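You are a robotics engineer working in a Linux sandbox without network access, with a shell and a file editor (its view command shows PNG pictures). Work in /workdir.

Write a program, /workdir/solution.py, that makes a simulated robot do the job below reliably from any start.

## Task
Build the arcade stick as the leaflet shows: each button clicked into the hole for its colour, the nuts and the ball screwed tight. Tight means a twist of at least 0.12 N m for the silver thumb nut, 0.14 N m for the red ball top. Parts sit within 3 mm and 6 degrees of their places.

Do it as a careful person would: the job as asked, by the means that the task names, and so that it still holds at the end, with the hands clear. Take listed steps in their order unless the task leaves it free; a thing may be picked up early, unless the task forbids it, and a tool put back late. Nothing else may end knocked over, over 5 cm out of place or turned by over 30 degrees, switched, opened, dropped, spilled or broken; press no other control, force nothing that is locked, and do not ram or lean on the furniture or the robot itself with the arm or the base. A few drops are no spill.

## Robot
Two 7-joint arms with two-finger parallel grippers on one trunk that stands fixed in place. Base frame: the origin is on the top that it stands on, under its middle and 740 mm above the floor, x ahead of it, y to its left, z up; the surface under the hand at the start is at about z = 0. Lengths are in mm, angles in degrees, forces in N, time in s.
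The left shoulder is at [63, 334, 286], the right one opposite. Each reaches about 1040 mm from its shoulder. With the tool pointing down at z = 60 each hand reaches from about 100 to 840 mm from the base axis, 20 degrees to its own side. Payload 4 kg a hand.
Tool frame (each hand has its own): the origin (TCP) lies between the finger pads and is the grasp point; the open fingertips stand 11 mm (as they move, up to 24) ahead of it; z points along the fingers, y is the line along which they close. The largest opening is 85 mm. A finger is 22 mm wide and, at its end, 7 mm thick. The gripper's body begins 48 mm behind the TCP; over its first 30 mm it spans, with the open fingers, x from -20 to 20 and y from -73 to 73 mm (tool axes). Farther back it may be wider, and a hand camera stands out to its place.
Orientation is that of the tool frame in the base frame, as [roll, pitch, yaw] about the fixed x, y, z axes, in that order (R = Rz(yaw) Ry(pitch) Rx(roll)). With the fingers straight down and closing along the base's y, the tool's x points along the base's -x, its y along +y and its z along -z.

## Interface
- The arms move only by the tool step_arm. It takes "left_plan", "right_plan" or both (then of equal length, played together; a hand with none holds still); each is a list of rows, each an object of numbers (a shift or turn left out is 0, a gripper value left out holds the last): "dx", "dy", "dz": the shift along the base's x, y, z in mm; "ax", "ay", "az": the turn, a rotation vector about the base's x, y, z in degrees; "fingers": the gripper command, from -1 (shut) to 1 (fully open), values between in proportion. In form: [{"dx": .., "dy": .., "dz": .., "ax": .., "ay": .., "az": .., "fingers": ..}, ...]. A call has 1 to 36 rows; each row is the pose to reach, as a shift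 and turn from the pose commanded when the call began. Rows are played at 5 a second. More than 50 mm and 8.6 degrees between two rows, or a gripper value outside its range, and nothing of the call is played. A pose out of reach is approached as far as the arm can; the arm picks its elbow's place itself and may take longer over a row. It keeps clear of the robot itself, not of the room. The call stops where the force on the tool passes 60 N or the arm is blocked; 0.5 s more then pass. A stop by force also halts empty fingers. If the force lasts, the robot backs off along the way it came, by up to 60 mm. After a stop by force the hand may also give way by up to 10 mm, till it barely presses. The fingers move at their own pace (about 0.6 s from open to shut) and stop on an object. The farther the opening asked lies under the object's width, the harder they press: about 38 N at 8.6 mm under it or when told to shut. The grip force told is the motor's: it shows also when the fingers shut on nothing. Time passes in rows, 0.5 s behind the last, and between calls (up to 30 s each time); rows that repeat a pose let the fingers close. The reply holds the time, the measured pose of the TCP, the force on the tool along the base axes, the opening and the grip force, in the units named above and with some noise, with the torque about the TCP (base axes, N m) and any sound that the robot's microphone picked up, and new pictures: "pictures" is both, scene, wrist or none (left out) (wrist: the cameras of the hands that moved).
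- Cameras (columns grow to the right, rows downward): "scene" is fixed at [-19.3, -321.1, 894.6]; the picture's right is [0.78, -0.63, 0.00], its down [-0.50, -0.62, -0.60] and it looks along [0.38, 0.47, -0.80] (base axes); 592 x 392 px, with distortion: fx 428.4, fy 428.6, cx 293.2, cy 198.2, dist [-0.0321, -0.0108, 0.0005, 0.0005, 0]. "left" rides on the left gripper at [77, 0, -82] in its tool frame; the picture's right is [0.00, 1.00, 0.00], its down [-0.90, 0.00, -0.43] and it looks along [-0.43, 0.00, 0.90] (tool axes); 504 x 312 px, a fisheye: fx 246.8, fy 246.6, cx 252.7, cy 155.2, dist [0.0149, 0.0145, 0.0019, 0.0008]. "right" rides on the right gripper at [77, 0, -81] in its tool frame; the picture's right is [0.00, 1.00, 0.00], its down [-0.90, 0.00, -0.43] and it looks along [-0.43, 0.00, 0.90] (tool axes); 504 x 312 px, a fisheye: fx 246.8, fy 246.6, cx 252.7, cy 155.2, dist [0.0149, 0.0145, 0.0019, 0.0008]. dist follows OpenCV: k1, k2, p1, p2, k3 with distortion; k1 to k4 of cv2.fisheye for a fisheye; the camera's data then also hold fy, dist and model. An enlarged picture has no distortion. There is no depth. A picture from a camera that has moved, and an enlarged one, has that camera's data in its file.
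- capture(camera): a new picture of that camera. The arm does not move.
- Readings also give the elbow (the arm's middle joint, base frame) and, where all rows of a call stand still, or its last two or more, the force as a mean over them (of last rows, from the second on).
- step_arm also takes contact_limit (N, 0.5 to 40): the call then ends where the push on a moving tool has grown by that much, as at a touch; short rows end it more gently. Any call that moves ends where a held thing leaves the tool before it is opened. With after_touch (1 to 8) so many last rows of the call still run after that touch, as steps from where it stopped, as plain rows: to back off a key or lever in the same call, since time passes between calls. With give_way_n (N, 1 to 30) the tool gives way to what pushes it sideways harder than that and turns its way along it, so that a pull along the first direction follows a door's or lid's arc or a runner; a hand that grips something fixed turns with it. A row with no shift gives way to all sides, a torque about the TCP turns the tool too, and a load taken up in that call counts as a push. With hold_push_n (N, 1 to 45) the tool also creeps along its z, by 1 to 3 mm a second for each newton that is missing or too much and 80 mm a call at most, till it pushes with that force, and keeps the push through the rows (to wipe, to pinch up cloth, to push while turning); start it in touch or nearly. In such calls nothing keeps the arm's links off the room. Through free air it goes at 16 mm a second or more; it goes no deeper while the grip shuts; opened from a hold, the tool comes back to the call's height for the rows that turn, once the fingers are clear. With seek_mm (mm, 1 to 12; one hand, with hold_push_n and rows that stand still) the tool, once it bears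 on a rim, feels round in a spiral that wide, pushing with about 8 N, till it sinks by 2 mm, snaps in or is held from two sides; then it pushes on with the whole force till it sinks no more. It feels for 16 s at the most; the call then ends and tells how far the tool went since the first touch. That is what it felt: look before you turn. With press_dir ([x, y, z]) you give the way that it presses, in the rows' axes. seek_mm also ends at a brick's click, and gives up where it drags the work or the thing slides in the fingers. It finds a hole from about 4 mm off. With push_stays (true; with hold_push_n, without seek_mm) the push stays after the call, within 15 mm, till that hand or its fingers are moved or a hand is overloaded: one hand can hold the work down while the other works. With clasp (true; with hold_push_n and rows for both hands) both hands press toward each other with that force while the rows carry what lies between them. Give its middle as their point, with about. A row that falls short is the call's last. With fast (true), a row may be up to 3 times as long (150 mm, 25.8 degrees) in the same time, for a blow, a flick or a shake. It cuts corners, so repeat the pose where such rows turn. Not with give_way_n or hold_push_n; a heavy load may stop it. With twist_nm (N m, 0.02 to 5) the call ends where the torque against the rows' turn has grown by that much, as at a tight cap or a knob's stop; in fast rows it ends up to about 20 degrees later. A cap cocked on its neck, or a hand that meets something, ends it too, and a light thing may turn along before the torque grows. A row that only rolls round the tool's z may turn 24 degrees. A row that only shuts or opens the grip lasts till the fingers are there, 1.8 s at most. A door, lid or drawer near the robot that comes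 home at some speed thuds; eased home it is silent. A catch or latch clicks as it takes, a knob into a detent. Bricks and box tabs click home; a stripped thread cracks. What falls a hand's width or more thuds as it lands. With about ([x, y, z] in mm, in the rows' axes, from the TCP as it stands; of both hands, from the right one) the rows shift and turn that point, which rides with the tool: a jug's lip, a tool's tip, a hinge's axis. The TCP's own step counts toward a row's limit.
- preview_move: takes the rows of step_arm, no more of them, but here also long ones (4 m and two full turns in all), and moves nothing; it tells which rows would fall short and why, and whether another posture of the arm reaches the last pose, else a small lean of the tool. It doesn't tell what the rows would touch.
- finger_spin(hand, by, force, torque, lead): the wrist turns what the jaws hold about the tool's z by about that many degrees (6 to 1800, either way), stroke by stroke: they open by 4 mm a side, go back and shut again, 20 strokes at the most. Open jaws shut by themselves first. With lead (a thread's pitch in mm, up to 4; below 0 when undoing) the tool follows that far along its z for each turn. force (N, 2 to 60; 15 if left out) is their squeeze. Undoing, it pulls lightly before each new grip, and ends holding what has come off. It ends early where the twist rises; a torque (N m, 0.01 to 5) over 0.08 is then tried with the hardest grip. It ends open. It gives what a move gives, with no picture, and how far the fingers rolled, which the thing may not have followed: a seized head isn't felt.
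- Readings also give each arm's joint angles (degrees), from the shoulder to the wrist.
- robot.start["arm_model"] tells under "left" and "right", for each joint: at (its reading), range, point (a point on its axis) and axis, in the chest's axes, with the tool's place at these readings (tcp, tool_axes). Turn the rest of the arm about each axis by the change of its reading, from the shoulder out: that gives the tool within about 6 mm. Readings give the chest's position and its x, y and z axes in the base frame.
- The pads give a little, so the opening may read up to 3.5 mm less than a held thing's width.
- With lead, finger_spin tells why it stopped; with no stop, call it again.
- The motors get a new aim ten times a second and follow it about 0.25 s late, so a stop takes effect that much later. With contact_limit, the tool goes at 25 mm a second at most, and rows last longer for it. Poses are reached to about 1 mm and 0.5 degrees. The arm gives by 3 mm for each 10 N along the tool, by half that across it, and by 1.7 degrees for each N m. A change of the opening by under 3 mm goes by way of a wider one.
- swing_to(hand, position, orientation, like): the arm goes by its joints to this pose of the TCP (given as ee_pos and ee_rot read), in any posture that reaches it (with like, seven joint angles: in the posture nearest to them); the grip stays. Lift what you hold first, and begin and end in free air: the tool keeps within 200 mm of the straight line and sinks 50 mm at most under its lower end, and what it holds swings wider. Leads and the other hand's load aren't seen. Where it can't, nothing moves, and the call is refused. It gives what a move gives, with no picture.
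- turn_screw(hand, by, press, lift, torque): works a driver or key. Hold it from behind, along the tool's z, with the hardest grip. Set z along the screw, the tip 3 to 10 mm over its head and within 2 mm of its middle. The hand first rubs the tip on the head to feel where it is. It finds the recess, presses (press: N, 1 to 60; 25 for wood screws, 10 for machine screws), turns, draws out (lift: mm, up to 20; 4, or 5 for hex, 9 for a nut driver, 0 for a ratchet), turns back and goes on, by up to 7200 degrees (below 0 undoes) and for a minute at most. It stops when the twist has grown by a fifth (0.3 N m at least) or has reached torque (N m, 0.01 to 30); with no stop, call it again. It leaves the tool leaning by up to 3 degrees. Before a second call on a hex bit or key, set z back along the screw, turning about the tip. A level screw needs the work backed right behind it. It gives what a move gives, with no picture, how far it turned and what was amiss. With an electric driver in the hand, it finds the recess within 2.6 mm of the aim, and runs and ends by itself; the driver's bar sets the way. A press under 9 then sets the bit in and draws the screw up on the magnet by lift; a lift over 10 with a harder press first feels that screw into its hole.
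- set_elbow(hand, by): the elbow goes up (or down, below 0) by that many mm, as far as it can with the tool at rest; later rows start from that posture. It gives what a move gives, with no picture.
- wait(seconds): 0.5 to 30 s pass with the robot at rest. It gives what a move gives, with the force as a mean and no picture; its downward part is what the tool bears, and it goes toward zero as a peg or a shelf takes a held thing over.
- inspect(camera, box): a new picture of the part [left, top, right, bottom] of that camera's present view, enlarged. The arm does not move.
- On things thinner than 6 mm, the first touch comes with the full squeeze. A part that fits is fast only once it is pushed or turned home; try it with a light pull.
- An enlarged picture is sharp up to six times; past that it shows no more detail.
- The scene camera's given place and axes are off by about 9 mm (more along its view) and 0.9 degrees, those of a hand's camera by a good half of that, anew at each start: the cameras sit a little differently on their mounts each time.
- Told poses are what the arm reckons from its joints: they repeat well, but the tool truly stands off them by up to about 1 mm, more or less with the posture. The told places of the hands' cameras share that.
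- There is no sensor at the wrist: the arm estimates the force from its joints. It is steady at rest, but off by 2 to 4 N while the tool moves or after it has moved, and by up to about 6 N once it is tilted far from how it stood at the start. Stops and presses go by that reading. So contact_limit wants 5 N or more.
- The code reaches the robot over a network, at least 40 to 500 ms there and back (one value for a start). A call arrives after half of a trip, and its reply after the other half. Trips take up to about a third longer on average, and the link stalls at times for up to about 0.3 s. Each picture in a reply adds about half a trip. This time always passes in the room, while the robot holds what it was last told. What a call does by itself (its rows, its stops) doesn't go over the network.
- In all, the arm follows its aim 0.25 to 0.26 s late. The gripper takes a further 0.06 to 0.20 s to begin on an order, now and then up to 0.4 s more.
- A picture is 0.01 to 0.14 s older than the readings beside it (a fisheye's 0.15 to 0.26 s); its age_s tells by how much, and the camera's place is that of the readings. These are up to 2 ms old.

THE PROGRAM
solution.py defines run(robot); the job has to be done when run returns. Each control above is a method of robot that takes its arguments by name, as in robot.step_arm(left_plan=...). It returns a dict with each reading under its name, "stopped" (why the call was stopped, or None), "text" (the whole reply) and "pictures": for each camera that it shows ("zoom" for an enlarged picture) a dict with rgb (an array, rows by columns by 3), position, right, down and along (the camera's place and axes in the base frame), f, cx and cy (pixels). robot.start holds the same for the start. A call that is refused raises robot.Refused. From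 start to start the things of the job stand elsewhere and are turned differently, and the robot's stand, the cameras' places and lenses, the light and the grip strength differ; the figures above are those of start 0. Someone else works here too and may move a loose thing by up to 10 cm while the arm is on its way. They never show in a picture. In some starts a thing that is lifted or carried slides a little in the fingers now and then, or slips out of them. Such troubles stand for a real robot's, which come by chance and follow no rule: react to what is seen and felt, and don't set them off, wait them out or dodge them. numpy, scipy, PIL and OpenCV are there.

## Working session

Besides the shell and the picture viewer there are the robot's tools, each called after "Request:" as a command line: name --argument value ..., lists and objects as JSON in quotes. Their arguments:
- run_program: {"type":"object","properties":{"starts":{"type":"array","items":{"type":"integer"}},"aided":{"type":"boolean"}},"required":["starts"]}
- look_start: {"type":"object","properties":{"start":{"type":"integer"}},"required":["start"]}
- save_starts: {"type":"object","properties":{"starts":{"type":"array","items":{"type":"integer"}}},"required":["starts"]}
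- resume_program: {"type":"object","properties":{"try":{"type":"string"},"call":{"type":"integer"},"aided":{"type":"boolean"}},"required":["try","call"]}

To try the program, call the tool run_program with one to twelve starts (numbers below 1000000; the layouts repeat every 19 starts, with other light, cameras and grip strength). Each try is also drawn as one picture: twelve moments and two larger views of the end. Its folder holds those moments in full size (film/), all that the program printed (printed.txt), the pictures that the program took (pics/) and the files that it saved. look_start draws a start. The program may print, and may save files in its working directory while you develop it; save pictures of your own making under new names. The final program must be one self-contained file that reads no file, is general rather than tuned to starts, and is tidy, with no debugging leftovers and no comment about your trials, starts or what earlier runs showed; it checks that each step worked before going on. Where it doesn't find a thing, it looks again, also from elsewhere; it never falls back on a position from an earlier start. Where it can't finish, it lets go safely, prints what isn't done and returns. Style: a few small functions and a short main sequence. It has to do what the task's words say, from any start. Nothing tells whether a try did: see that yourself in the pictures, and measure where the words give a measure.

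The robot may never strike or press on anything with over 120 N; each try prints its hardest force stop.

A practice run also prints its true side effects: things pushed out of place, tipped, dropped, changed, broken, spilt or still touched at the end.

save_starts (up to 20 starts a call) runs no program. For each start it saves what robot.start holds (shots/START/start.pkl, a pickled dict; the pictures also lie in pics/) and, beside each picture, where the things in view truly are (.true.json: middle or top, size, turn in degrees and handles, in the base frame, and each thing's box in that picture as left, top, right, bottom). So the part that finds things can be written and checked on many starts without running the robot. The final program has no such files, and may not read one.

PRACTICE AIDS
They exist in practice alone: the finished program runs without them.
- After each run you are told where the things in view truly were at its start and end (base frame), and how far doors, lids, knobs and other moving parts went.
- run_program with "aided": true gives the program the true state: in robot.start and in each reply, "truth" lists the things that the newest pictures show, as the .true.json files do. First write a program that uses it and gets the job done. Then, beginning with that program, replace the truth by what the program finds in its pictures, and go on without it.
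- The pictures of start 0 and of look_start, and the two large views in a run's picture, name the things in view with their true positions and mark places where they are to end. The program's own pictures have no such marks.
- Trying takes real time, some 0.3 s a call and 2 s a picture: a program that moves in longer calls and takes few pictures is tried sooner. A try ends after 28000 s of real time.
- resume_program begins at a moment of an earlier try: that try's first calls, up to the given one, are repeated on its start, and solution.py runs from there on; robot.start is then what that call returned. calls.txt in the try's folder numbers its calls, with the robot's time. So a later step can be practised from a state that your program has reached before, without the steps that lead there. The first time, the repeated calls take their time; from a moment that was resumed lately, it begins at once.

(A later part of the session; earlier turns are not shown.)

```bash
cd /workdir; cat dev/s3_kit.py dev/s4_table.py
```

```text
# ---------------------------------------------------------------- the kit
# Places are given in the frame of the panel's top face, with the lever towards -x.

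LEVER = (-80, -8)
STUDS = [(x, y) for x in (-111, 111) for y in (-71, 71)]
HOLES = {"black": [(x, 62) for x in (-60, -20, 20, 60)],
         "red": [(-20, 6), (-20, -35)], "yellow": [(20, 18), (20, -23)],
         "green": [(60, 18), (60, -23)], "blue": [(100, 12), (100, -29)]}
BORES = ([(*hole, 12 if colour == "black" else 15) for colour in HOLES for hole in HOLES[colour]]
         + [(*LEVER, 12)])
PANEL_ON_RAILS, PANEL_ON_CASE, PANEL_THICKNESS = 18.0, 52.0, 4.0


def sides(x, y, z, half_x, half_y, contrast):
    """The four straight sides of a level rectangle."""
    return [moved(frame((x, y, z), (0, 0, yaw)),
                  np.array([[t, -half, 0, 1, 0, 0, contrast] for t in np.linspace(10 - run, run - 10, 16)]))
            for yaw, run, half in ((0, half_x, half_y), (90, half_y, half_x),
                                   (180, half_x, half_y), (270, half_y, half_x))]


def panel_shape(eye, bores=BORES):
    """The rims of the holes on the eye's side, where their walls do not show."""
    rims = [rim((x, y, 0), radius - 0.1, 1) for x, y, radius in bores]
    return np.vstack([ring[np.cross(ring[:, 3:6], UP)[:, :2] @ unit(eye[:2] - bore[:2]) > -0.1]
                      for ring, bore in zip(rims, bores)])


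def case_shape(eye):
    studs = [flanks(eye, x, y, 2.5, -0.5, 8.5, -1, 8) for x, y in STUDS]
    return np.vstack(studs + [flanks(eye, *LEVER, 4.5, 7, 29), flanks(eye, *LEVER, 2.9, 35, 40)])


def case_outline(eye):
    rims = sides(0, 0, -PANEL_THICKNESS, 125, 85, 0)
    return np.vstack(rims + sides(40, -5, -43.7, 65, 42, 0) + sides(*LEVER, -13, 31, 31, 0))


def drawings():
    """Rough top views of the panel and the case on the table, for searching."""
    x, y = np.meshgrid(np.arange(-132, 133, 4), np.arange(-92, 93, 4))
    plate = (abs(x) < 125) & (abs(y) < 85)
    panel, case = np.empty((2, *x.shape, 3), np.float32)
    panel[:], case[:] = (0.55, 0.5, 0.45), (0.7, 0.6, 0.52)
    panel[plate], case[plate] = 0.9, 0.42
    panel[(abs(x + 3) < 94) & (abs(y + 70) < 3)] = (0.85, 0.55, 0.55)
    for hole_x, hole_y, radius in BORES:
        panel[np.hypot(x - hole_x, y - hole_y) < radius] = 0.45
    case[(abs(x - 36) < 59) & (abs(y + 4) < 38)] = (0.42, 0.68, 0.52)
    case[(abs(x - LEVER[0]) < 30) & (abs(y - LEVER[1]) < 30)] = 0.62
    return panel, case


Kind = namedtuple("Kind", [
    "name", "shape", "colour", "seats",
    "ring",     # radius and height of its clearest edge
    "par",      # the support that its shape has in a fair picture
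    "feet",     # heights at which its foot may stand: on the table or on the holder
    "height",
    "width",    # where it is gripped
    "tips",     # height of the fingertips over its foot
    "entry",    # height of its foot over the panel where it first meets its seat,
    "rest",     # where it is let go,
    "home",     # and where it is to end
    "thread"])  # its pitch and the torque to tighten it with (N m), or None
Part = namedtuple("Part", "kind point")


def button(colour):
    bore, seen_as, par = (12, "grey", 0.68) if colour == "black" else (15, colour, 0.83)
    shape = turned_shape([(bore - 4, 0, 8), (bore - 0.3, 13, 24), (bore + 1.5, 24, 26.7), (bore - 2.5, 28, 33.2)])
    return Kind(f"{colour} button", shape, seen_as, HOLES[colour], ring=(bore + 1.5, 26.7), par=par, feet=(0,),
                height=34, width=2 * bore + 3, tips=20, entry=0, rest=-16, home=-24, thread=None)


NUT = Kind("thumb nut", turned_shape([(9.8, 0, 13)], 2.75), "grey", STUDS, ring=(9.8, 13), par=0.86, feet=(0,),
           height=13, width=19.6, tips=2, entry=11.5, rest=4.5, home=0, thread=(0.8, 0.22))
BUTTONS = [button(colour) for colour in HOLES]
SLEEVE = Kind("sleeve", turned_shape([(7, 0, 42)], 5), "grey", [LEVER], ring=(6, 42), par=0.78, feet=(0, 6),
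              height=42, width=14, tips=20, entry=42, rest=-12, home=-12, thread=None)
DISC = Kind("dust disc", turned_shape([(19, 0, 2)], 7.5), "grey", [LEVER], ring=(19, 2), par=0.76, feet=(0, 14),
            height=2, width=38, tips=-5, entry=42, rest=7, home=0, thread=None)
BALL = Kind("ball top", ball_shape(17.5, 15.5), "red", [LEVER], ring=(18, 15.5), par=0.9, feet=(0, 6),
            height=33, width=35, tips=5.5, entry=42, rest=38, home=32, thread=(1.0, 0.26))
KINDS = [NUT, *BUTTONS, SLEEVE, DISC, BALL]


def fitted_shape(kind):
    """The shape of what shows of a part above the panel, in the frame of its seat."""
    def shape(eye):
        outline = moved(frame(kind.home * UP), kind.shape(eye - kind.home * UP))
        return outline[outline[:, 2] > -0.1]
    return shape


def top_shape(fitted):
    """The shape of the panel with these parts in it: a part that covers a hole shows as a wider one."""
    bores = [(x, y, max([radius] + [kind.ring[0] for kind, seat in fitted if gap(seat, (x, y)) < 1 and kind is not BALL]))
             for x, y, radius in BORES]
    return lambda eye: panel_shape(eye, bores)

# ---------------------------------------------------------------- finding parts

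CELL, TALL = 1.5, 1000.0
CELLS = np.stack(np.meshgrid(np.arange(-160, 800, CELL), np.arange(-460, 640, CELL), [0.0]), -1)[:, :, 0]
TINTS = {"grey": (0, 0), "wood": (0.3, 0.3), "red": (0.9, 0.05), "yellow": (0.2, 1.1),
         "green": (-0.9, 0.55), "blue": (-0.6, -0.55)}


def white_of(views):
    """The colour of the brightest things in the views that are not overexposed."""
    colours = np.vstack([view.image.reshape(-1, 3)[::7] for view in views])
    colours = colours[colours.max(1) < 0.98]
    return np.median(colours[colours.min(1) > np.percentile(colours.min(1), 90)], 0)


def colour_of(views, tints, kind, point):
    """The colour of the top of a part at this place. Glare pales it, so a true colour counts treble."""
    radius, height = kind.ring
    spots = np.array([rim(point + height * UP, share * radius)[:, :3] for share in (0.55, 0.8)])
    seen = np.reshape([sample(tint, view.pixels(spots)) for view, tint in zip(views, tints)], (-1, 1, 2))
    nearest = np.linalg.norm(seen[np.isfinite(seen[:, 0, 0])] - list(TINTS.values()), axis=2).argmin(1)
    return list(TINTS)[np.argmax(np.bincount(nearest, minlength=len(TINTS)) * [1, 1, 3, 3, 3, 3])]


def ring_fit(view, radius, height):
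    """How well a level ring fits the picture over each cell, give or take a cell."""
    span = int(radius / CELL) + 2
    x, y = np.meshgrid(*[CELL * np.arange(-span, span + 1)] * 2)
    weight = np.exp(-((np.hypot(x, y) - radius) / CELL) ** 2)
    field = np.nan_to_num(edge_field(sample(view.image, view.pixels(CELLS + height * UP)), 1))
    fit = sum(cv2.filter2D(field[..., i], -1, weight * wave(2 * np.arctan2(y, x)))
              for i, wave in enumerate((np.cos, np.sin)))
    return cv2.dilate(fit / weight.sum(), np.ones((3, 3)))


def rings(views, radius, height):
    """The cells over which at least two views show this ring."""
    fits = np.sort([ring_fit(view, radius, height) for view in views], 0)
    fit = cv2.GaussianBlur(fits[-2:].mean(0), (0, 0), 1)
    return CELLS[(fit == cv2.dilate(fit, np.ones((7, 7)))) & (fit > 0.45)]


def likeness(views, kind, point):
    """How well the better half of the views of a place agree with the kind's shape; about 1 if they do."""
    pose = frame(point)
    scores = np.array([view.support(moved(pose, outline_in(view, kind.shape, pose)), grid(2, 1), 1) for view in views])
    scores = scores[np.isfinite(scores).all(1)]
    if len(scores) < 2:
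        return 0.0
    better = scores[np.argsort(-scores.max(1))[:max(2, (len(scores) + 1) // 2)]]
    return (0.7 * better.max(1).mean() + 0.3 * better.mean(0).max()) / kind.par


def sightings(views, kinds):
    """Everything in the views that looks like a part of these kinds, with its likeness."""
    tints, places, found = [view.tints() for view in views], {}, []
    for kind in kinds:
        for foot in kind.feet:
            ring = kind.ring[0], kind.ring[1] + foot
            if ring not in places:
                places[ring] = rings(views, *ring)
            found += [(likeness(views, kind, point), Part(kind, point)) for point in places[ring] + foot * UP
                      if colour_of(views, tints, kind, point) == kind.colour]
    return sorted([pair for pair in found if pair[0] > 0.78], key=lambda pair: -pair[0])


def share_out(found, wanted):
    """The sightings that best make up the wanted kinds; each spot holds one part at most."""
    spots, choices = [], {}
    for score, part in found:
        spot = next((i for i, point in enumerate(spots) if gap(point, part.point) < 22), len(spots))
        spots += [part.point] * (spot == len(spots))
        choices.setdefault((part.kind.name, spot), (score, part))
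    table = [[choices.get((kind.name, spot), (0, None)) for spot in range(len(spots))] for kind in wanted]
    scores = np.reshape([score for line in table for score, _ in line], (len(wanted), len(spots)))
    return [table[i][j][1] for i, j in zip(*linear_sum_assignment(scores, maximize=True)) if scores[i, j]]


def pinpoint(views, kind, points):
    """The exact place of a part that close views show near one of the points, and its likeness there."""
    pose = max((search_near(views, kind.shape, frame(point), grid(8, 1), 0.8) for point in points),
               key=lambda match: match[1])[0]
    pose, quality = align(views, kind.shape, pose, (0, 1), (2, 1, 0.7))
    support = search_near(views, kind.shape, pose, grid(0.5, 0.5), 0.8)[1] / kind.par
    alike = colour_of(views, [view.tints() for view in views], kind, pose[:3, 3]) == kind.colour
    return pose[:3, 3], support * min(1, 0.5 + quality) * alike


def identify(view, part):
    """The part that a close view shows where this one was thought to be, or None."""
    kinds = [kind for kind in KINDS if kind.colour == part.kind.colour]
    matches = [pinpoint([view], kind, [part.point if kind is part.kind else (*part.point[:2], kind.feet[-1])])
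               for kind in kinds]
    best = int(np.argmax([score + 0.1 * (kind is part.kind) for kind, (_, score) in zip(kinds, matches)]))
    return Part(kinds[best], matches[best][0]) if matches[best][1] > 0.78 else None


def relief_of(view):
    """For each cell the lowest height at which the view shows bare wood behind it, so free air."""
    warm, yellow = np.moveaxis(view.tints(), 2, 0)
    wood = (warm > 0.12) & (0.4 * warm < yellow) & (yellow < 1.6 * warm)
    wood = cv2.morphologyEx(wood.astype(np.float32), cv2.MORPH_OPEN, np.ones((7, 7)))
    relief = np.full(CELLS.shape[:2], TALL, np.float32)
    for height in (300, 250, 200, 160, 130, 100, 80, 60, 45, 30, 15, 0):
        relief[sample(wood, view.pixels(CELLS + height * UP)) > 0.9] = height
    return relief
```

```bash
cd /workdir; cat dev/s5_hand.py dev/s6_bench.py
```

```text
# ---------------------------------------------------------------- arms

SIDE = {"left": 1, "right": -1}
OPEN = 85.0
UPPER_ARM, FOREARM, WRIST = 420.8, 314.4, 309.5
CRUISE = 170.0          # a height of the TCP at which anything held clears the work
CAMERA_IN_TOOL = frame((76.8, 0, -82.1), (0, -25.5, 0)) @ frame(turn=(0, 0, 90))


def tip_reach(opening):
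    """How far the fingertips stand ahead of the TCP; the fingers swing on parallel links."""
    return np.sqrt(57.0 ** 2 - (opening / 2 - 5.5) ** 2) - 33.0


def finger_corners(opening):
    """The corners of each finger in the tool's frame."""
    profile = [(12, 0, 0), (12, 9, 0), (12, 0, 38), (18, 36, 55)]
    return [[(x, side * (opening / 2 + out), tip_reach(opening) + 1 - up) for half, out, up in profile
             for x in (-half, half)] for side in (1, -1)]


def hull(opening):
    """Points on the outside of the fingers, the gripper's body, its camera and the wrist."""
    profile = [(0, 0), (7, 0), (15, 10), (24, 25), (32, 40), (38, 55)]
    fingers = [(x, side * min(opening / 2 + out, 73), tip_reach(opening) - up)
               for out, up in profile for x in (-11, 0, 11) for side in (1, -1)]
    body = [(x, y, -80) for x in (-30, 0, 30) for y in (-70, -45, 0, 45, 70)]
    camera = [(x, y, -66) for x in (55, 78, 100) for y in (-25, 0, 25)]
    return np.vstack([fingers, body, camera] + [rim((0, 0, z), 48, count=12)[:, :3] for z in (-130, -250)])


def plumb(pose):
    """Where the TCP would be if the tool hung straight down from the wrist of this pose."""
    return apply(pose, -WRIST * UP) - WRIST * UP


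def euler(axes, angles):
    return Rotation.from_euler(axes, angles, degrees=True)


def row(shift=(0, 0, 0), turn=(0, 0, 0)):
    return dict(zip(("dx", "dy", "dz", "ax", "ay", "az"), map(float, (*shift, *turn))))


class Hand:
    """One arm with its gripper and camera. Both hands share one dict of readings."""

    def __init__(self, robot, name, readings):
        self.robot, self.name, self.readings = robot, name, readings
        self.shoulder = np.add(robot.start["chest position"], [*robot.start["arm_model"][name]["point"][0][:2], 0])
        self.lens = robot.start["pictures"][name]
        self.camera = SimpleNamespace(mount=np.eye(4), white=np.ones(3, np.float32))
        self.aim = self.pose
        self.load = np.empty((0, 3))      # the corners of what it holds, in the tool's frame
        self.grasp = None                 # how it holds a loose part
        self.parked = False

    def call(self, control, **arguments):
        reply = getattr(self.robot, control)(**arguments)
        self.readings.update(reply)
        self.aim = self.pose
        if len(self.load) and self.opening < 4:
            self.load, self.grasp = np.empty((0, 3)), None
            raise Setback(f"the {self.name} hand lost what it held")
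        return reply

    def read(self, what):
        return self.readings[f"{self.name}_{what}"]

    @property
    def pose(self):
        pose = frame(self.read("ee_pos"))
        pose[:3, :3] = euler("xyz", self.read("ee_rot")).as_matrix()
        return pose

    @property
    def point(self):
        return self.pose[:3, 3]

    @property
    def opening(self):
        return self.read("gripper_width")

    def ceiling(self, point):
        """The greatest height of the TCP over this place, fingers down."""
        return np.sqrt(max(731 ** 2 - gap(point, self.shoulder) ** 2, 0)) - 24

    def reaches(self, point):
        """Whether the TCP gets to this point from above, without the elbow leaning out backwards."""
        nearest = max(np.sqrt(max(246 ** 2 - (point[2] + 24) ** 2, 0)), 165 + 0.4 * point[2])
        return gap(point, self.shoulder) > nearest and self.ceiling(point) > max(point[2], 135)

    def attains(self, pose):
        """Whether the hand gets down to this pose, with the wrist clear of its stops all the way."""
        low, high = self.wrist(pose), self.wrist(self.over(pose))
        return self.reaches(plumb(pose)) and max(abs(low), abs(high), abs(high - low)) < 165

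    def posture(self, pose):
        """The seven angles of the arm at a pose: elbow up, and drawn in from the side, where a wall may stand."""
        wrist, side = apply(pose, -WRIST * UP) - self.shoulder, SIDE[self.name]
        azimuth = bearing(wrist) - side * np.clip(side * bearing(wrist) + 5, 0, 30)
        ahead = wrist @ towards(azimuth)
        cosine = (wrist @ wrist + UPPER_ARM ** 2 - FOREARM ** 2) / (2 * UPPER_ARM * np.hypot(ahead, wrist[2]))
        pitch = np.degrees(np.arctan2(ahead, wrist[2]) - np.arccos(min(cosine, 1)))
        forearm = euler("ZY", (azimuth, pitch)).inv().apply(wrist) - UPPER_ARM * UP
        elbow = bearing(forearm), np.degrees(np.arccos(unit(forearm)[2]))
        rest = (euler("ZY", (azimuth, pitch)) * euler("ZY", elbow)).inv() * Rotation.from_matrix(pose[:3, :3] * (-1, -1, 1))
        return np.r_[azimuth, pitch, elbow, rest.as_euler("ZYZ", degrees=True)]

    def wrist(self, pose):
        """The last joint's angle at a pose, anticlockwise from above."""
        return -self.posture(pose)[6]

    def stance(self, point, wrist):
        return tool_pose(point, wrist - self.wrist(tool_pose(point, 0)))

    def over(self, pose):
        """The pose for travelling, straight over this one."""
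        return raised(pose, min(CRUISE - pose[2, 3], self.ceiling(plumb(pose)) - plumb(pose)[2]))

    def sweep(self, start, goal, points):
        """Where points of the tool pass in a swing."""
        angles = np.linspace(self.posture(start), self.posture(goal), 20)
        upper_arm = euler("ZYZ", angles[:, :3])
        forearm = upper_arm * euler("YZ", angles[:, 3:5])
        tool = forearm * euler("YZ", angles[:, 5:] + (0, 180))
        wrist = self.shoulder + upper_arm.apply(UPPER_ARM * UP) + forearm.apply(FOREARM * UP)
        return wrist[:, None] + (points + WRIST * UP) @ tool.inv().as_matrix()

    def swing(self, goal):
        """Goes to a pose by the joints, so that the elbow's place is known."""
        side = SIDE[self.name]
        like = self.posture(goal) * (-side, 1, side, 1, side, 1, side)
        angles = Rotation.from_matrix(goal[:3, :3]).as_euler("xyz", degrees=True)
        try:
            stopped = self.call("swing_to", hand=self.name, position=goal[:3, 3].tolist(), orientation=angles.tolist(),
                                like=like.tolist())["stopped"]
        except self.robot.Refused as refusal:
            raise NoWay(f"no way for the {self.name} arm: {refusal}") from None
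        if stopped:
            raise Setback(stopped)

    def play(self, rows, **options):
        """Plays rows and keeps track of the commanded pose; returns whether they were played to the end."""
        last = [rows[-1].get(key, 0) for key in ("dx", "dy", "dz", "ax", "ay", "az")]
        aim = frame(self.aim[:3, 3] + last[:3], last[3:]) @ frame(turn=turn_of(self.aim))
        ended = not self.call("step_arm", **{f"{self.name}_plan": rows}, **options)["stopped"]
        if ended and "hold_push_n" not in options:
            self.aim = aim
        return ended

    def way_to(self, goal):
        return goal[:3, 3] - self.aim[:3, 3], turn_of(goal @ np.linalg.inv(self.aim))

    def can_move(self, goal):
        preview = self.robot.preview_move(**{f"{self.name}_plan": [row(*self.way_to(goal))]})
        return "would fall short" not in preview["text"]

    def move(self, goal, step=30.0, opening=None, **options):
        """Goes to a nearby pose along a straight line; returns whether the way was free."""
        shift, turn = self.way_to(goal)
        count = min(int(max(np.linalg.norm(shift) / step, np.linalg.norm(turn) / 8)) + 1, 36)
        rows = [row(share * shift, share * turn) for share in np.arange(1, count + 1) / count]
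        if opening is not None:
            rows[0]["fingers"] = 2 * opening / OPEN - 1
        free = self.play(rows, **options)
        lag = np.linalg.inv(self.aim) @ self.pose
        trust = 0.3 if np.linalg.norm(lag[:3, 3]) < 2 and np.linalg.norm(turn_of(lag)) < 1 else 1
        self.aim = self.aim @ frame(trust * lag[:3, 3], trust * turn_of(lag))
        return free

    def descend(self, goal, step=5.0, opening=None):
        """Goes down where nothing should be in the way, ready to stop at a touch."""
        if not self.move(goal, step, opening, contact_limit=10):
            raise Setback(f"the {self.name} hand met something on its way down")

    def rise(self, opening=None):
        """Goes straight up to the height for travelling, gently at first."""
        if self.point[2] < self.over(self.aim)[2, 3] - 15:
            self.move(raised(self.aim, 15), step=6)
            self.move(self.over(self.aim))
        if opening:
            self.grip(opening)

    def press(self, force, **options):
        self.play([row()] * 3, hold_push_n=force, press_dir=[0, 0, -1], **options)

    def grip(self, opening):
        self.play([{"fingers": 2 * opening / OPEN - 1}])

    def release(self, opening):
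        self.load, self.grasp = np.empty((0, 3)), None
        self.grip(opening)

    def look(self, point, radius, at_load=False):
        """An enlarged picture of everything within the radius of a point."""
        x, y, z = apply(np.linalg.inv(self.pose @ CAMERA_IN_TOOL), point)
        middle = self.lens["f"] * np.arctan2(np.hypot(x, y), z) * unit(np.array([x, y]))
        return self.enlarge(middle, self.lens["f"] * np.arctan2(radius, np.linalg.norm([x, y, z])), at_load)

    def enlarge(self, middle, half, at_load=False):
        size = np.array(self.lens["rgb"].shape[1::-1])
        halves = np.minimum(max(half, 30), size / 2)
        middle = np.clip(np.add(middle, (self.lens["cx"], self.lens["cy"])), halves, size - halves)
        box = [int(round(edge)) for edge in (*(middle - halves), *(middle + halves))]
        blanks = finger_corners(self.opening) + ([self.load] if len(self.load) and not at_load else [])
        picture = self.robot.inspect(camera=self.name, box=box)["pictures"]["zoom"]
        return View(picture, self.camera, [apply(self.pose, corners) for corners in blanks])


# ---------------------------------------------------------------- the work place

def plate_corners(margin=0):
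    return [(x * (125 + margin), y * (85 + margin), 0) for x, y in ((1, 1), (-1, 1), (-1, -1), (1, -1))]


def cells_of(points):
    return np.round((np.asarray(points)[..., :2] - CELLS[0, 0, :2]) / CELL).astype(np.int32)


def paint(heights, corners, height):
    cv2.fillConvexPoly(heights, cells_of(corners), float(height))


def circle(centre, radius):
    return rim(centre, radius)[:, :3]


class Bench:
    """Both hands, and all that is known of the things on the table."""

    def __init__(self, robot):
        readings = dict(robot.start)
        self.hands = [Hand(robot, name, readings) for name in SIDE]
        self.relief = None                  # for each cell, a height above which the air is free
        self.case = self.panel = None       # the pose of the panel's top: when seated, and now
        self.loose, self.fitted = [], []    # parts on the table; parts in the panel, in its frame
        self.last_seen = None               # where to search for a part that has gone astray
        self.tried = None                   # the part and the seat that a hand last set out for
        self.done = []

    def seats(self, kind):
        """The seats that still wait for a part of this kind."""
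        return [np.array([*seat, 0.0]) for seat in kind.seats
                if not any(part.kind is kind and gap(part.point, seat) < 1 for part in self.fitted)]

    def take_relief(self, views, panel):
        """Learns where there is free air from views that show the panel at this pose."""
        self.relief = np.min([relief_of(view) for view in views], 0)
        paint(self.relief, apply(self.case, plate_corners(15)), 0)
        paint(self.relief, apply(panel, plate_corners(15)), PANEL_ON_RAILS - PANEL_THICKNESS)

    def take_stock(self, views):
        """Adds what the views show of the parts that are still missed."""
        def news(point):
            on_case = (np.abs(apply(np.linalg.inv(self.case), point)[:2]) < (130, 90)).all()
            return not on_case and all(gap(point, other.point) > 26 for other in self.loose)

        wanted = [kind for kind in KINDS for _ in self.seats(kind)[sum(part.kind is kind for part in self.loose):]]
        found = sightings(views, [kind for kind in KINDS if kind in wanted])
        self.loose += share_out([(score, part) for score, part in found if news(part.point)], wanted)
        for kind, point in self.loose:
            paint(self.relief, circle(point, kind.ring[0] + 14), 0)

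    def forget(self, part):
        self.loose = [other for other in self.loose if other is not part]

    def solids(self):
        """The outline and the height of each known thing."""
        top = self.case[2, 3]
        solids = [(apply(pose, plate_corners()), pose[2, 3]) for pose in (self.case, self.panel)]
        solids += [(circle(apply(self.case, (*LEVER, 0)), 7), top + 42), (circle((0, 0, 0), 35), TALL)]
        solids += [(circle(apply(self.case, (*stud, 0)), 3), top + 12) for stud in STUDS]
        solids += [(circle(hand.shoulder, 70), TALL) for hand in self.hands]
        solids += [(circle(point, kind.ring[0]), point[2] + kind.height) for kind, point in self.loose]
        return solids + [(circle(apply(self.case, point), radius), top + kind.home + height)
                         for kind, point in self.fitted for radius, height in (kind.ring, (kind.ring[0] - 4, kind.height))]

    def clash(self):
        """A measure of how far points reach into things. Known things weigh more than the rough relief."""
        known = np.zeros_like(self.relief)
        for corners, height in sorted(self.solids(), key=lambda solid: solid[1]):
            paint(known, corners, height)
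        other = cv2.morphologyEx(self.relief, cv2.MORPH_CLOSE, np.ones((7, 7)))
        margin = cv2.getStructuringElement(cv2.MORPH_ELLIPSE, (5, 5))
        maps = [cv2.GaussianBlur(cv2.dilate(heights, margin), (0, 0), blur) for heights, blur in ((known, 1.5), (other, 4))]

        def measure(points):
            columns, rows = np.clip(cells_of(points), 0, np.array(known.shape[::-1]) - 1).reshape(-1, 2).T
            depths = [np.clip(heights[rows, columns] - points[..., 2].ravel(), 0, 15).sum() for heights in maps]
            return 4 * depths[0] + depths[1]
        return measure

    def route(self, hand, goal):
        """The poses to swing through to a goal: a point between is added if the direct way is not clear."""
        if self.relief is None:
            return [goal]
        clash, points, start = self.clash(), np.vstack([hull(hand.opening), hand.load]), hand.pose

        def cost(way):
            return sum(clash(hand.sweep(a, b, points)) + 0.3 * np.linalg.norm(a[:3, 3] - b[:3, 3]) + 50
                       + abs(hand.wrist(a) - hand.wrist(b)) for a, b in zip([start] + way, way))

        ways = [[goal]]
        if clash(hand.sweep(start, goal, points)) > 50:
            between = np.vstack([grid(240, 60) + (360, 100 * SIDE[hand.name], height) for height in (CRUISE, 260)])
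            ways += [[hand.stance(point, wrist), goal] for point in filter(hand.reaches, between)
                     for wrist in (hand.wrist(start), hand.wrist(goal))]
        return min(ways, key=cost)

    def travel(self, hand, goal):
        self.call_up(hand)
        for pose in self.route(hand, goal):
            hand.swing(pose)

    def stand_ready(self, hand):
        """Takes a hand high over its own half of the table."""
        ready = hand.stance(np.array([360.0, 200 * SIDE[hand.name], 380]), np.clip(hand.wrist(hand.pose), -165, 165))
        if np.linalg.norm(ready[:3, 3] - hand.point) > 20:
            for pose in [ready] if hand.parked else self.route(hand, ready):
                hand.swing(pose)
        hand.parked = False

    def call_up(self, hand):
        """Gives the table over to this hand: the other arm goes up out of the way."""
        for other in self.hands:
            if other is not hand and not other.parked:
                self.stand_ready(other)
                azimuth = -8 * SIDE[other.name]
                perch = frame(other.shoulder + 420 * towards(azimuth) + 435 * UP, azimuth * UP)
                other.swing(perch @ frame(turn=(0, -45, 0)) @ tool_pose((0, 0, 0), other.wrist(other.pose) + 180))
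                other.parked = True
        if hand.parked:
            self.stand_ready(hand)

    def view_from(self, hand, station, wrist, target, radius):
        """A view of a target from the free pose nearest to a station."""
        clash, points = self.clash(), np.vstack([hull(hand.opening), hand.load])
        points_near = sorted(filter(hand.reaches, grid(250, 25) + station), key=lambda point: gap(point, station))
        poses = [hand.stance(point, wrist) for point in points_near[:80]]
        if not poses:
            raise Setback(f"the {hand.name} hand cannot get a view")
        self.travel(hand, min(poses, key=lambda pose: clash(apply(pose, points)) + gap(pose[:3, 3], station)))
        return hand.look(target, radius)

    def views_round(self, hand, target, stations, radius):
        """Views of a target from over it; each station is a way ahead of it, a height and a turn of the wrist."""
        order = -1 if hand.wrist(hand.pose) > (stations[0][2] + stations[-1][2]) / 2 else 1
        return [self.view_from(hand, target + (ahead, 0, height), wrist, target, radius)
                for ahead, height, wrist in stations[::order]]
```

```bash
cd /workdir; cat dev/s7_panel.py dev/s9_main.py dev/debug.py dev/e9.py dev/mk.sh dev/lg.sh
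```

```text
# ---------------------------------------------------------------- the case and the panel

SURVEY = {"right": [(480, -20, -90), (270, -20, -90), (250, 50, 180), (250, -130, 180), (330, -170, 90), (520, -170, 90)],
          "left": [(250, 130, 180), (260, -40, 180), (270, 60, 90), (480, 60, 90), (470, 300, 90), (260, 300, 90)]}


def survey(bench, attempt):
    """Looks over the whole table with each hand in turn, from other places at each attempt."""
    views = []
    for hand in sorted(bench.hands[::-1], key=lambda hand: hand.parked):
        bench.call_up(hand)
        bench.stand_ready(hand)
        for x, y, heading in SURVEY[hand.name]:
            hand.swing(tool_pose((x + 25 * (attempt % 3), y, 370), heading + 10 * (attempt % 2)))
            views.append(hand.enlarge((0, -25), 130))
        hand.camera.white = white_of(views[-len(SURVEY[hand.name]):])
    return views


def find_plates(bench, views):
    """Finds roughly where the panel and the case lie."""
    found = [max((search_plate(view, drawing, height) for view in views), key=lambda match: match[1])
             for drawing, height in zip(drawings(), (PANEL_ON_RAILS, 20))]
    if min(score for _, score in found) < 0.6:
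        raise Setback("the panel or the case is not to be seen")
    bench.panel, bench.case = found[0][0], raised(found[1][0], PANEL_ON_CASE - 20)


def calibrate(bench, hand):
    """Finds how the hand's camera sits on its mount, and exactly where the panel is."""
    stations = [(-60, 200, -105), (60, 140, -35), (-50, 200, 35), (60, 150, 105)]
    panel, quality = fit_mount(bench.views_round(hand, bench.panel[:3, 3], stations, 130), panel_shape, bench.panel)
    if quality < 0.8 or np.linalg.norm(turn_of(hand.camera.mount)) > 3:
        hand.camera.mount = np.eye(4)
        raise Setback("the panel does not look as it should")
    bench.panel = panel


def measure_case(bench, hand):
    """Finds exactly where the case is. The rough search may have had it half a turn round its board."""
    views = bench.views_round(hand, apply(bench.case, (20, 0, 0)), [(0, 200, -70), (0, 180, 30)], 160)
    guesses = bench.case, bench.case @ frame((80, -10, 0), 180 * UP)
    case = max((search_near(views, case_outline, guess, grid(24, 3), 3, range(-9, 10, 2)) for guess in guesses),
               key=lambda match: match[1])[0]
    case, outline_quality = align(views, case_outline, case, FLAT, (4, 3, 2, 1))
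    case, stud_quality = align(views, case_shape, case, FLAT, (1.5, 1, 1))
    if min(outline_quality, stud_quality) < 0.45:
        raise Setback("the case does not look as it should")
    bench.case = case


def panel_grasp(bench, hand):
    """The best grasp through two wide holes clear of the rails, in the panel's frame, and the holes' distance."""
    clash, options = bench.clash(), []
    holes = [np.array([x, y, 0.0]) for x, y, radius in BORES if radius == 15 and x < 75]
    for (a, b), lean in product(permutations(holes, 2), (0, -8, 8)):
        span = gap(a, b)
        grasp = tool_pose((a + b) / 2 - 9 * UP, bearing(b - a) + 90, lean) @ frame(-tip_reach(span - 22) * UP)
        ends = bench.panel @ grasp, bench.case @ grasp
        if span < 90 and all(map(hand.attains, ends)):
            cost = (gap(grasp[:3, 3], (0, 0)) + 0.3 * gap((grasp @ CAMERA_IN_TOOL)[:3, 3], (20, 0))
                    + max(55 - span, 0) + 3 * abs(lean) + 0.1 * abs(hand.wrist(ends[0]) - hand.wrist(ends[1]))
                    + sum(clash(apply(raised(end, 12), hull(span - 7))) for end in ends))
            options.append((cost, grasp, span))
    if not options:
        raise Unfinished("the panel is out of reach")
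    return min(options, key=lambda option: option[0])[1:]


def panel_in_sight(hand, guess, free):
    """The pose of the panel right under the hand."""
    view = hand.look([*apply(hand.pose, (25, 0, 0))[:2], guess[2, 3]], 85, at_load=True)
    pose, quality = align([view], panel_shape, guess, free, (4, 3, 2, 1, 1))
    if quality < 0.6:
        raise Setback("the panel is not where it was")
    return pose


def pick_panel(bench, hand):
    """Lifts the panel. Returns its pose in the tool's frame and the opening that lets go of it."""
    grasp, span = panel_grasp(bench, hand)
    bench.travel(hand, hand.over(bench.panel @ grasp))
    hand.descend(raised(bench.panel @ grasp, 45), opening=span - 7)
    bench.panel = panel_in_sight(hand, bench.panel, FLAT)
    hand.descend(raised(bench.panel @ grasp, 12))
    hand.descend(bench.panel @ grasp, step=4)
    hand.grip(0)
    if not 17 < span - hand.opening < 34:
        hand.release(span - 7)
        raise Setback("the fingers missed the panel's holes")
    held = np.linalg.inv(hand.pose) @ bench.panel
    hand.load = apply(held, np.vstack(sides(0, 0, -PANEL_THICKNESS, 130, 90, 0))[:, :3])
    hand.rise()
    return held, span - 7


def lies_on(panel, case):
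    off = np.linalg.inv(case) @ panel
    return np.linalg.norm(off[:3, 3]) < 2.5 and np.linalg.norm(turn_of(off)) < 1.3


def seat_panel(bench, hand, held):
    """Lowers the held panel over the lever and the studs; returns whether it came to lie flat."""
    bench.travel(hand, hand.over(bench.case @ np.linalg.inv(held)))
    for aside in ((0, 0), (0.7, 0), (-0.7, 0), (0, 0.7), (0, -0.7)):
        for height in (24, 17):
            held = np.linalg.inv(hand.pose) @ panel_in_sight(hand, hand.pose @ held, FREE)
            goal = frame((*aside, 0)) @ bench.case @ np.linalg.inv(held)
            if hand.point[2] > goal[2, 3] + 60:
                hand.move(raised(goal, 55), step=20)
            hand.descend(raised(goal, height))
        hand.move(raised(goal, -3), step=2, contact_limit=10)
        panel = panel_in_sight(hand, hand.pose @ held, FREE)
        if lies_on(panel, bench.case):
            return True
        held = np.linalg.inv(hand.pose) @ panel
        hand.move(raised(hand.aim, 22), step=5)
    return False


def mount_panel(bench, attempt):
    """Steps 1 and 2 of the leaflet. Takes stock of the loose parts on the way."""
    views = survey(bench, attempt)
    find_plates(bench, views)
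    bench.take_relief(views, bench.panel)
    hand = min(bench.hands, key=lambda hand: gap(hand.shoulder, bench.panel[:3, 3]))
    calibrate(bench, hand)
    measure_case(bench, hand)
    held, opening = pick_panel(bench, hand)
    rails = bench.panel
    if not seat_panel(bench, hand, held):
        hand.rise()
        bench.travel(hand, hand.over(rails @ np.linalg.inv(held)))
        hand.move(raised(rails @ np.linalg.inv(held), -3), step=5, contact_limit=10)
        hand.release(opening)
        raise Setback("the panel does not go onto the studs")
    hand.release(opening)
    hand.rise(OPEN)
    bench.panel = bench.case
    check_panel(bench, hand)
    calibrate(bench, next(other for other in bench.hands if other is not hand))
    bench.take_relief(views, rails)
    bench.take_stock(views)


def check_panel(bench, hand):
    """Measures the seated panel anew from where the hand is, and searches for it if it has been moved."""
    shape, view = top_shape(bench.fitted), hand.look(apply(bench.case, (10, 0, 0)), 130)
    pose, quality = align([view], shape, bench.case, FLAT, (3, 2, 1, 1))
    if quality < 0.6:
        views = bench.views_round(hand, bench.case[:3, 3], [(0, 250, -50), (0, 250, 50)], 230)
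        pose = search_near(views, shape, bench.case, grid(111, 3), 3, range(-30, 31, 3))[0]
        pose, quality = align(views, shape, pose, FLAT, (4, 3, 2, 1, 1))
        if quality > 0.6:
            bench.case = bench.panel = pose
        raise Setback("the case is not where it was")
    bench.case = bench.panel = pose


# ---------------------------------------------------------------- the job

def free_hands(bench):
    """Lifts the hand at work clear, and stands what it still holds on the table."""
    for hand in bench.hands:
        if not hand.parked:
            hand.rise()
            if len(hand.load) and hand.grasp:
                put_down(bench, hand, [hand])
            hand.release(OPEN)


def persist(bench, step, *arguments, attempts=5):
    """Carries out a step, starting it afresh after each setback."""
    for attempt in range(attempts):
        try:
            if attempt:
                free_hands(bench)
            return step(bench, *arguments, attempt)
        except Setback as setback:
            print(f"Trying again: {setback}")
            reason = str(setback)
    raise Unfinished(reason)


def build(bench):
    for hand in sorted(bench.hands, key=lambda hand: abs(hand.point[1])):
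        bench.stand_ready(hand)
    persist(bench, mount_panel, attempts=4)
    bench.done.append("panel")
    for kind in KINDS:
        for seat in sorted(bench.seats(kind), key=lambda seat: len(hands_for(bench, kind, apply(bench.case, seat)))):
            persist(bench, fit, Part(kind, seat))
        for part in bench.fitted:
            if part.kind is kind and kind.thread:
                persist(bench, tighten, part, attempts=3)
        bench.done.append(kind.name)


def run(robot):
    bench = Bench(robot)
    try:
        build(bench)
        print("The arcade stick is built.")
    except (Unfinished, Setback) as trouble:
        left = [name for name in ["panel"] + [kind.name for kind in KINDS] if name not in bench.done]
        print(f"Stopped: {trouble}. Not done: {', '.join(left)}.")
    try:
        free_hands(bench)
        for hand in bench.hands:
            if not hand.parked:
                bench.stand_ready(hand)
    except Setback as trouble:
        print(f"The hands could not be taken clear: {trouble}.")


# ---- development only
import pickle as _pk, time as _tm, traceback as _tb, sys as _sys
np.set_printoptions(suppress=True, linewidth=200, precision=2)
_SHOTS = []
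_LOG = open('log.txt', 'w')
def log(*a): print(*a, file=_LOG, flush=True)
def xy(p): return np.round(np.r_[p[:3, 3], turn_of(p)], 2)
_SKIP = ('call', 'play', '<listcomp>', '<genexpr>', '<lambda>', 'enlarge', 'run', '_run', '<module>', '_run_code', '_run_module_as_main', 'f', 'w', 'look', 'move', 'persist', 'build')
def _chain(n=3):
    fr = _sys._getframe(1); chain = []
    while fr and len(chain) < n:
        if fr.f_code.co_name not in _SKIP and fr.f_code.co_name[0] != '_' and fr.f_code.co_filename == _chain.__code__.co_filename: chain.append(fr.f_code.co_name)
        fr = fr.f_back
    return '<'.join(chain)
class _Spy:
    def __init__(s, robot):
        if 'left' not in robot.start.get('pictures', {}) or 'right' not in robot.start['pictures']:
            robot.start['pictures'] = {h: robot.capture(camera=h)['pictures'][h] for h in SIDE}
        s.r = robot; s.start = robot.start; s.Refused = robot.Refused; s.n = 0; s.hands = {}; s.truth = None; s.lasth = 'left'
    def __getattr__(s, name):
        def f(**kw):
            try: r = getattr(s.r, name)(**kw)
            except s.Refused as e: s.n += 1; log('#%d REFUSED' % s.n, _chain(), kw, e); raise
            s.n += 1; tag = _chain()
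            if r.get('truth'): s.truth = r['truth']
            if name == 'inspect':
                p = dict(r['pictures']['zoom']); p['tag'] = tag; p['hand'] = kw['camera']; p['call'] = s.n
                h = s.hands[kw['camera']]
                p['mount'] = h.camera.mount.copy(); p['white'] = h.camera.white; p['tool'] = h.pose; p['opening'] = h.opening; p['truth'] = r.get('truth')
                p['jpg'] = cv2.imencode('.png', p.pop('rgb'))[1]
                _SHOTS.append(p); log('#%d shot %d' % (s.n, len(_SHOTS) - 1), tag)
            elif name == 'preview_move':
                if 'every row is in reach' not in r['text']: log('#%d PREVIEW' % s.n, r['text'][:400].replace('\n', ' | '))
            elif 'time' in r:
                h = kw.get('hand') or ('left' if 'left_plan' in kw else 'right' if 'right_plan' in kw else s.lasth); s.lasth = h
                std = ('time', 'stopped', 'text', 'pictures', 'truth', 'chest position', 'chest axes')
                extra = {k: v for k, v in r.items() if k not in std and not k.startswith(('left_', 'right_', 'stopped in')) and 'joints allow' not in k and not k.startswith('hardest press')}
                j = r[h + '_joint angles']
                log('#%d' % s.n, tag, h[0], 't', r['time'], r[h + '_ee_pos'], r[h + '_ee_rot'], 'F', r[h + '_force'], 'w', r[h + '_gripper_width'], r[h + '_grip_force'], 'e', np.round(r[h + '_elbow']).astype(int).tolist(), 'j3', round(j[2]), 'j7', round(j[6]), ('STOP ' + r['stopped'][:130]) if r['stopped'] else '', extra or '')
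            return r
        return f
_hand_init = Hand.__init__
def _hi(self, robot, name, readings):
    _hand_init(self, robot, name, readings); robot.hands[name] = self
Hand.__init__ = _hi
_view_init = View.__init__
def _vi(self, picture, camera, blanks):
    _view_init(self, picture, camera, blanks); _SHOTS[-1]['blanks'] = blanks
View.__init__ = _vi
def _wrap(name, show):
    g = globals()[name]
    def w(*a, **k):
        r = g(*a, **k); t = show(r, *a, **k)
        if t: log('   ', name, _chain(2), t)
        return r
    globals()[name] = w
_wrap('align', lambda r, views, shape, pose, free, *a, **k: _chain(1) not in ('fit_mount', 'pinpoint') and '%s q%.2f d%s' % (xy(r[0]), r[1], xy(np.linalg.inv(pose) @ r[0])[list(free)]))
_wrap('search_near', lambda r, *a, **k: _chain(1) not in ('fit_mount', 'pinpoint') and '%s s%.2f' % (xy(r[0])[[0, 1, 2, 5]], r[1]))
_wrap('search_plate', lambda r, *a, **k: r[1] > 0.6 and '%s s%.2f' % (xy(r[0])[[0, 1, 2, 5]], r[1]))
_wrap('fit_mount', lambda r, views, *a: '%s q%.2f mount %s' % (xy(r[0]), r[1], xy(views[0].camera.mount)))
_wrap('lies_on', lambda r, p, c: '%s %s' % (r, xy(np.linalg.inv(c) @ p)))
_wrap('lower', lambda r, hand, goal, kind: '%s %s off %s' % (kind.name, r, hand.point - goal[:3, 3]))
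_wrap('colour_of', lambda r, views, t, kind, p: len(views) == 1 and r != kind.colour and 'COLOUR %s' % r)
_ts = Bench.take_stock
def _take_stock(self, views):
    _ts(self, views); log('    STOCK', len(self.loose), ' '.join('%s(%d,%d,%d)' % (p.kind.name[:3], *p.point) for p in self.loose)); np.save('relief.npy', self.relief.astype(np.int16))
Bench.take_stock = _take_stock
_sb = Setback.__init__
def _si(self, *a): _sb(self, *a); log('!! SETBACK', _chain(), *a)
Setback.__init__ = _si
_pick = pick
def pick(bench, hand, part, bound, attempt):
    log('== PICK', part.kind.name, part.point, hand.name, attempt); return _pick(bench, hand, part, bound, attempt)
_wrap('pinpoint', lambda r, views, kind, *a: '%s %s s%.2f' % (kind.name, r[0], r[1]))
_wrap('choose_grip', lambda r, *a: r.lean and 'LEAN')
_wrap('click', lambda r, bench, hand, part: 'z %.1f' % (hand.point[2] - bench.case[2, 3] - 10 - tip_reach(0)))
_CK = {}
_persist = persist
def persist(bench, step, *a, **k):
    if bench.relief is not None:
        n = bench.hands[0].robot.n
        _CK[n] = dict(cams=[(h.camera.mount, h.camera.white, h.parked) for h in bench.hands], case=bench.case, done=list(bench.done), relief=cv2.imencode('.png', bench.relief.astype(np.uint16))[1].tobytes(),
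                      loose=[(p.kind.name, p.point) for p in bench.loose], fitted=[(p.kind.name, p.point) for p in bench.fitted])
        log('== STEP', n, step.__name__, a and (a[0].kind.name, a[0].point[:2]))
    return _persist(bench, step, *a, **k)
_build = build
def build(bench):
    global _BENCH
    _BENCH = bench; _build(bench)
_run = run
def run(robot):
    t0 = _tm.time()
    try: _run(_Spy(robot))
    except Exception:
        log(_tb.format_exc()); print(_tb.format_exc()[-600:])
    _pk.dump(_SHOTS, open('shots.pkl', 'wb')); _pk.dump(_CK, open('ck.pkl', 'wb')); log('real', _tm.time() - t0, 'cpu', _tm.process_time())

def build(bench):
    for hand in sorted(bench.hands, key=lambda hand: abs(hand.point[1])):
        bench.stand_ready(hand)
    persist(bench, mount_panel, attempts=4)
    def room(s): return min(gap(apply(bench.case, (*s[:2], 0)), c) for c in ((60, 330), (60, -330), (0, 0)))
    cramped = min(map(room, STUDS)) < 150
    log('ROOM', [round(room(s)) for s in STUDS])
    def go(*a, **k):
        try: persist(bench, *a, **k)
        except Unfinished as e: log('!! GAVE UP', e); print('gave up', e); free_hands(bench)
    for kind in ([NUT] if cramped else KINDS[1:]):
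        for seat in sorted(bench.seats(kind), key=lambda seat: len(hands_for(bench, kind, apply(bench.case, seat)))):
            go(fit, Part(kind, seat), attempts=3)
        for part in sorted([p for p in bench.fitted if p.kind is kind and kind.thread], key=lambda p: room(p.point))[:2]:
            go(tighten, part, attempts=2)
#!/bin/bash
cd /workdir; cat dev/s[0-9]_*.py dev/debug.py "$@" > solution.py; python3 -m py_compile solution.py
#!/bin/bash
# usage: lg.sh run from to [grep pattern]   (call numbers)
f=$(ls -d /workdir/runs/$1* | head -1)/log.txt
awk -v a=$2 -v b=$3 '/^#[0-9]+/{n=substr($1,2)+0} n>=a&&n<=b' $f | sed -E "s/, /,/g; s/; the commanded pose[^{]*//; s/<fit_one//; s/<mount_panel//; s/<pick<pick/<pick/; s/ +/ /g; s/ e \[[^]]*\] j3 [-0-9]+//; s/STOP stopped( in row [0-9]+)? \([a-z ]+\):/STOP/; s/the force on the tool changed by as much as was asked/touch/; s/ 0\. 0\. / /g" | grep -E "${4:-.}" | cut -c1-${W:-200}
```

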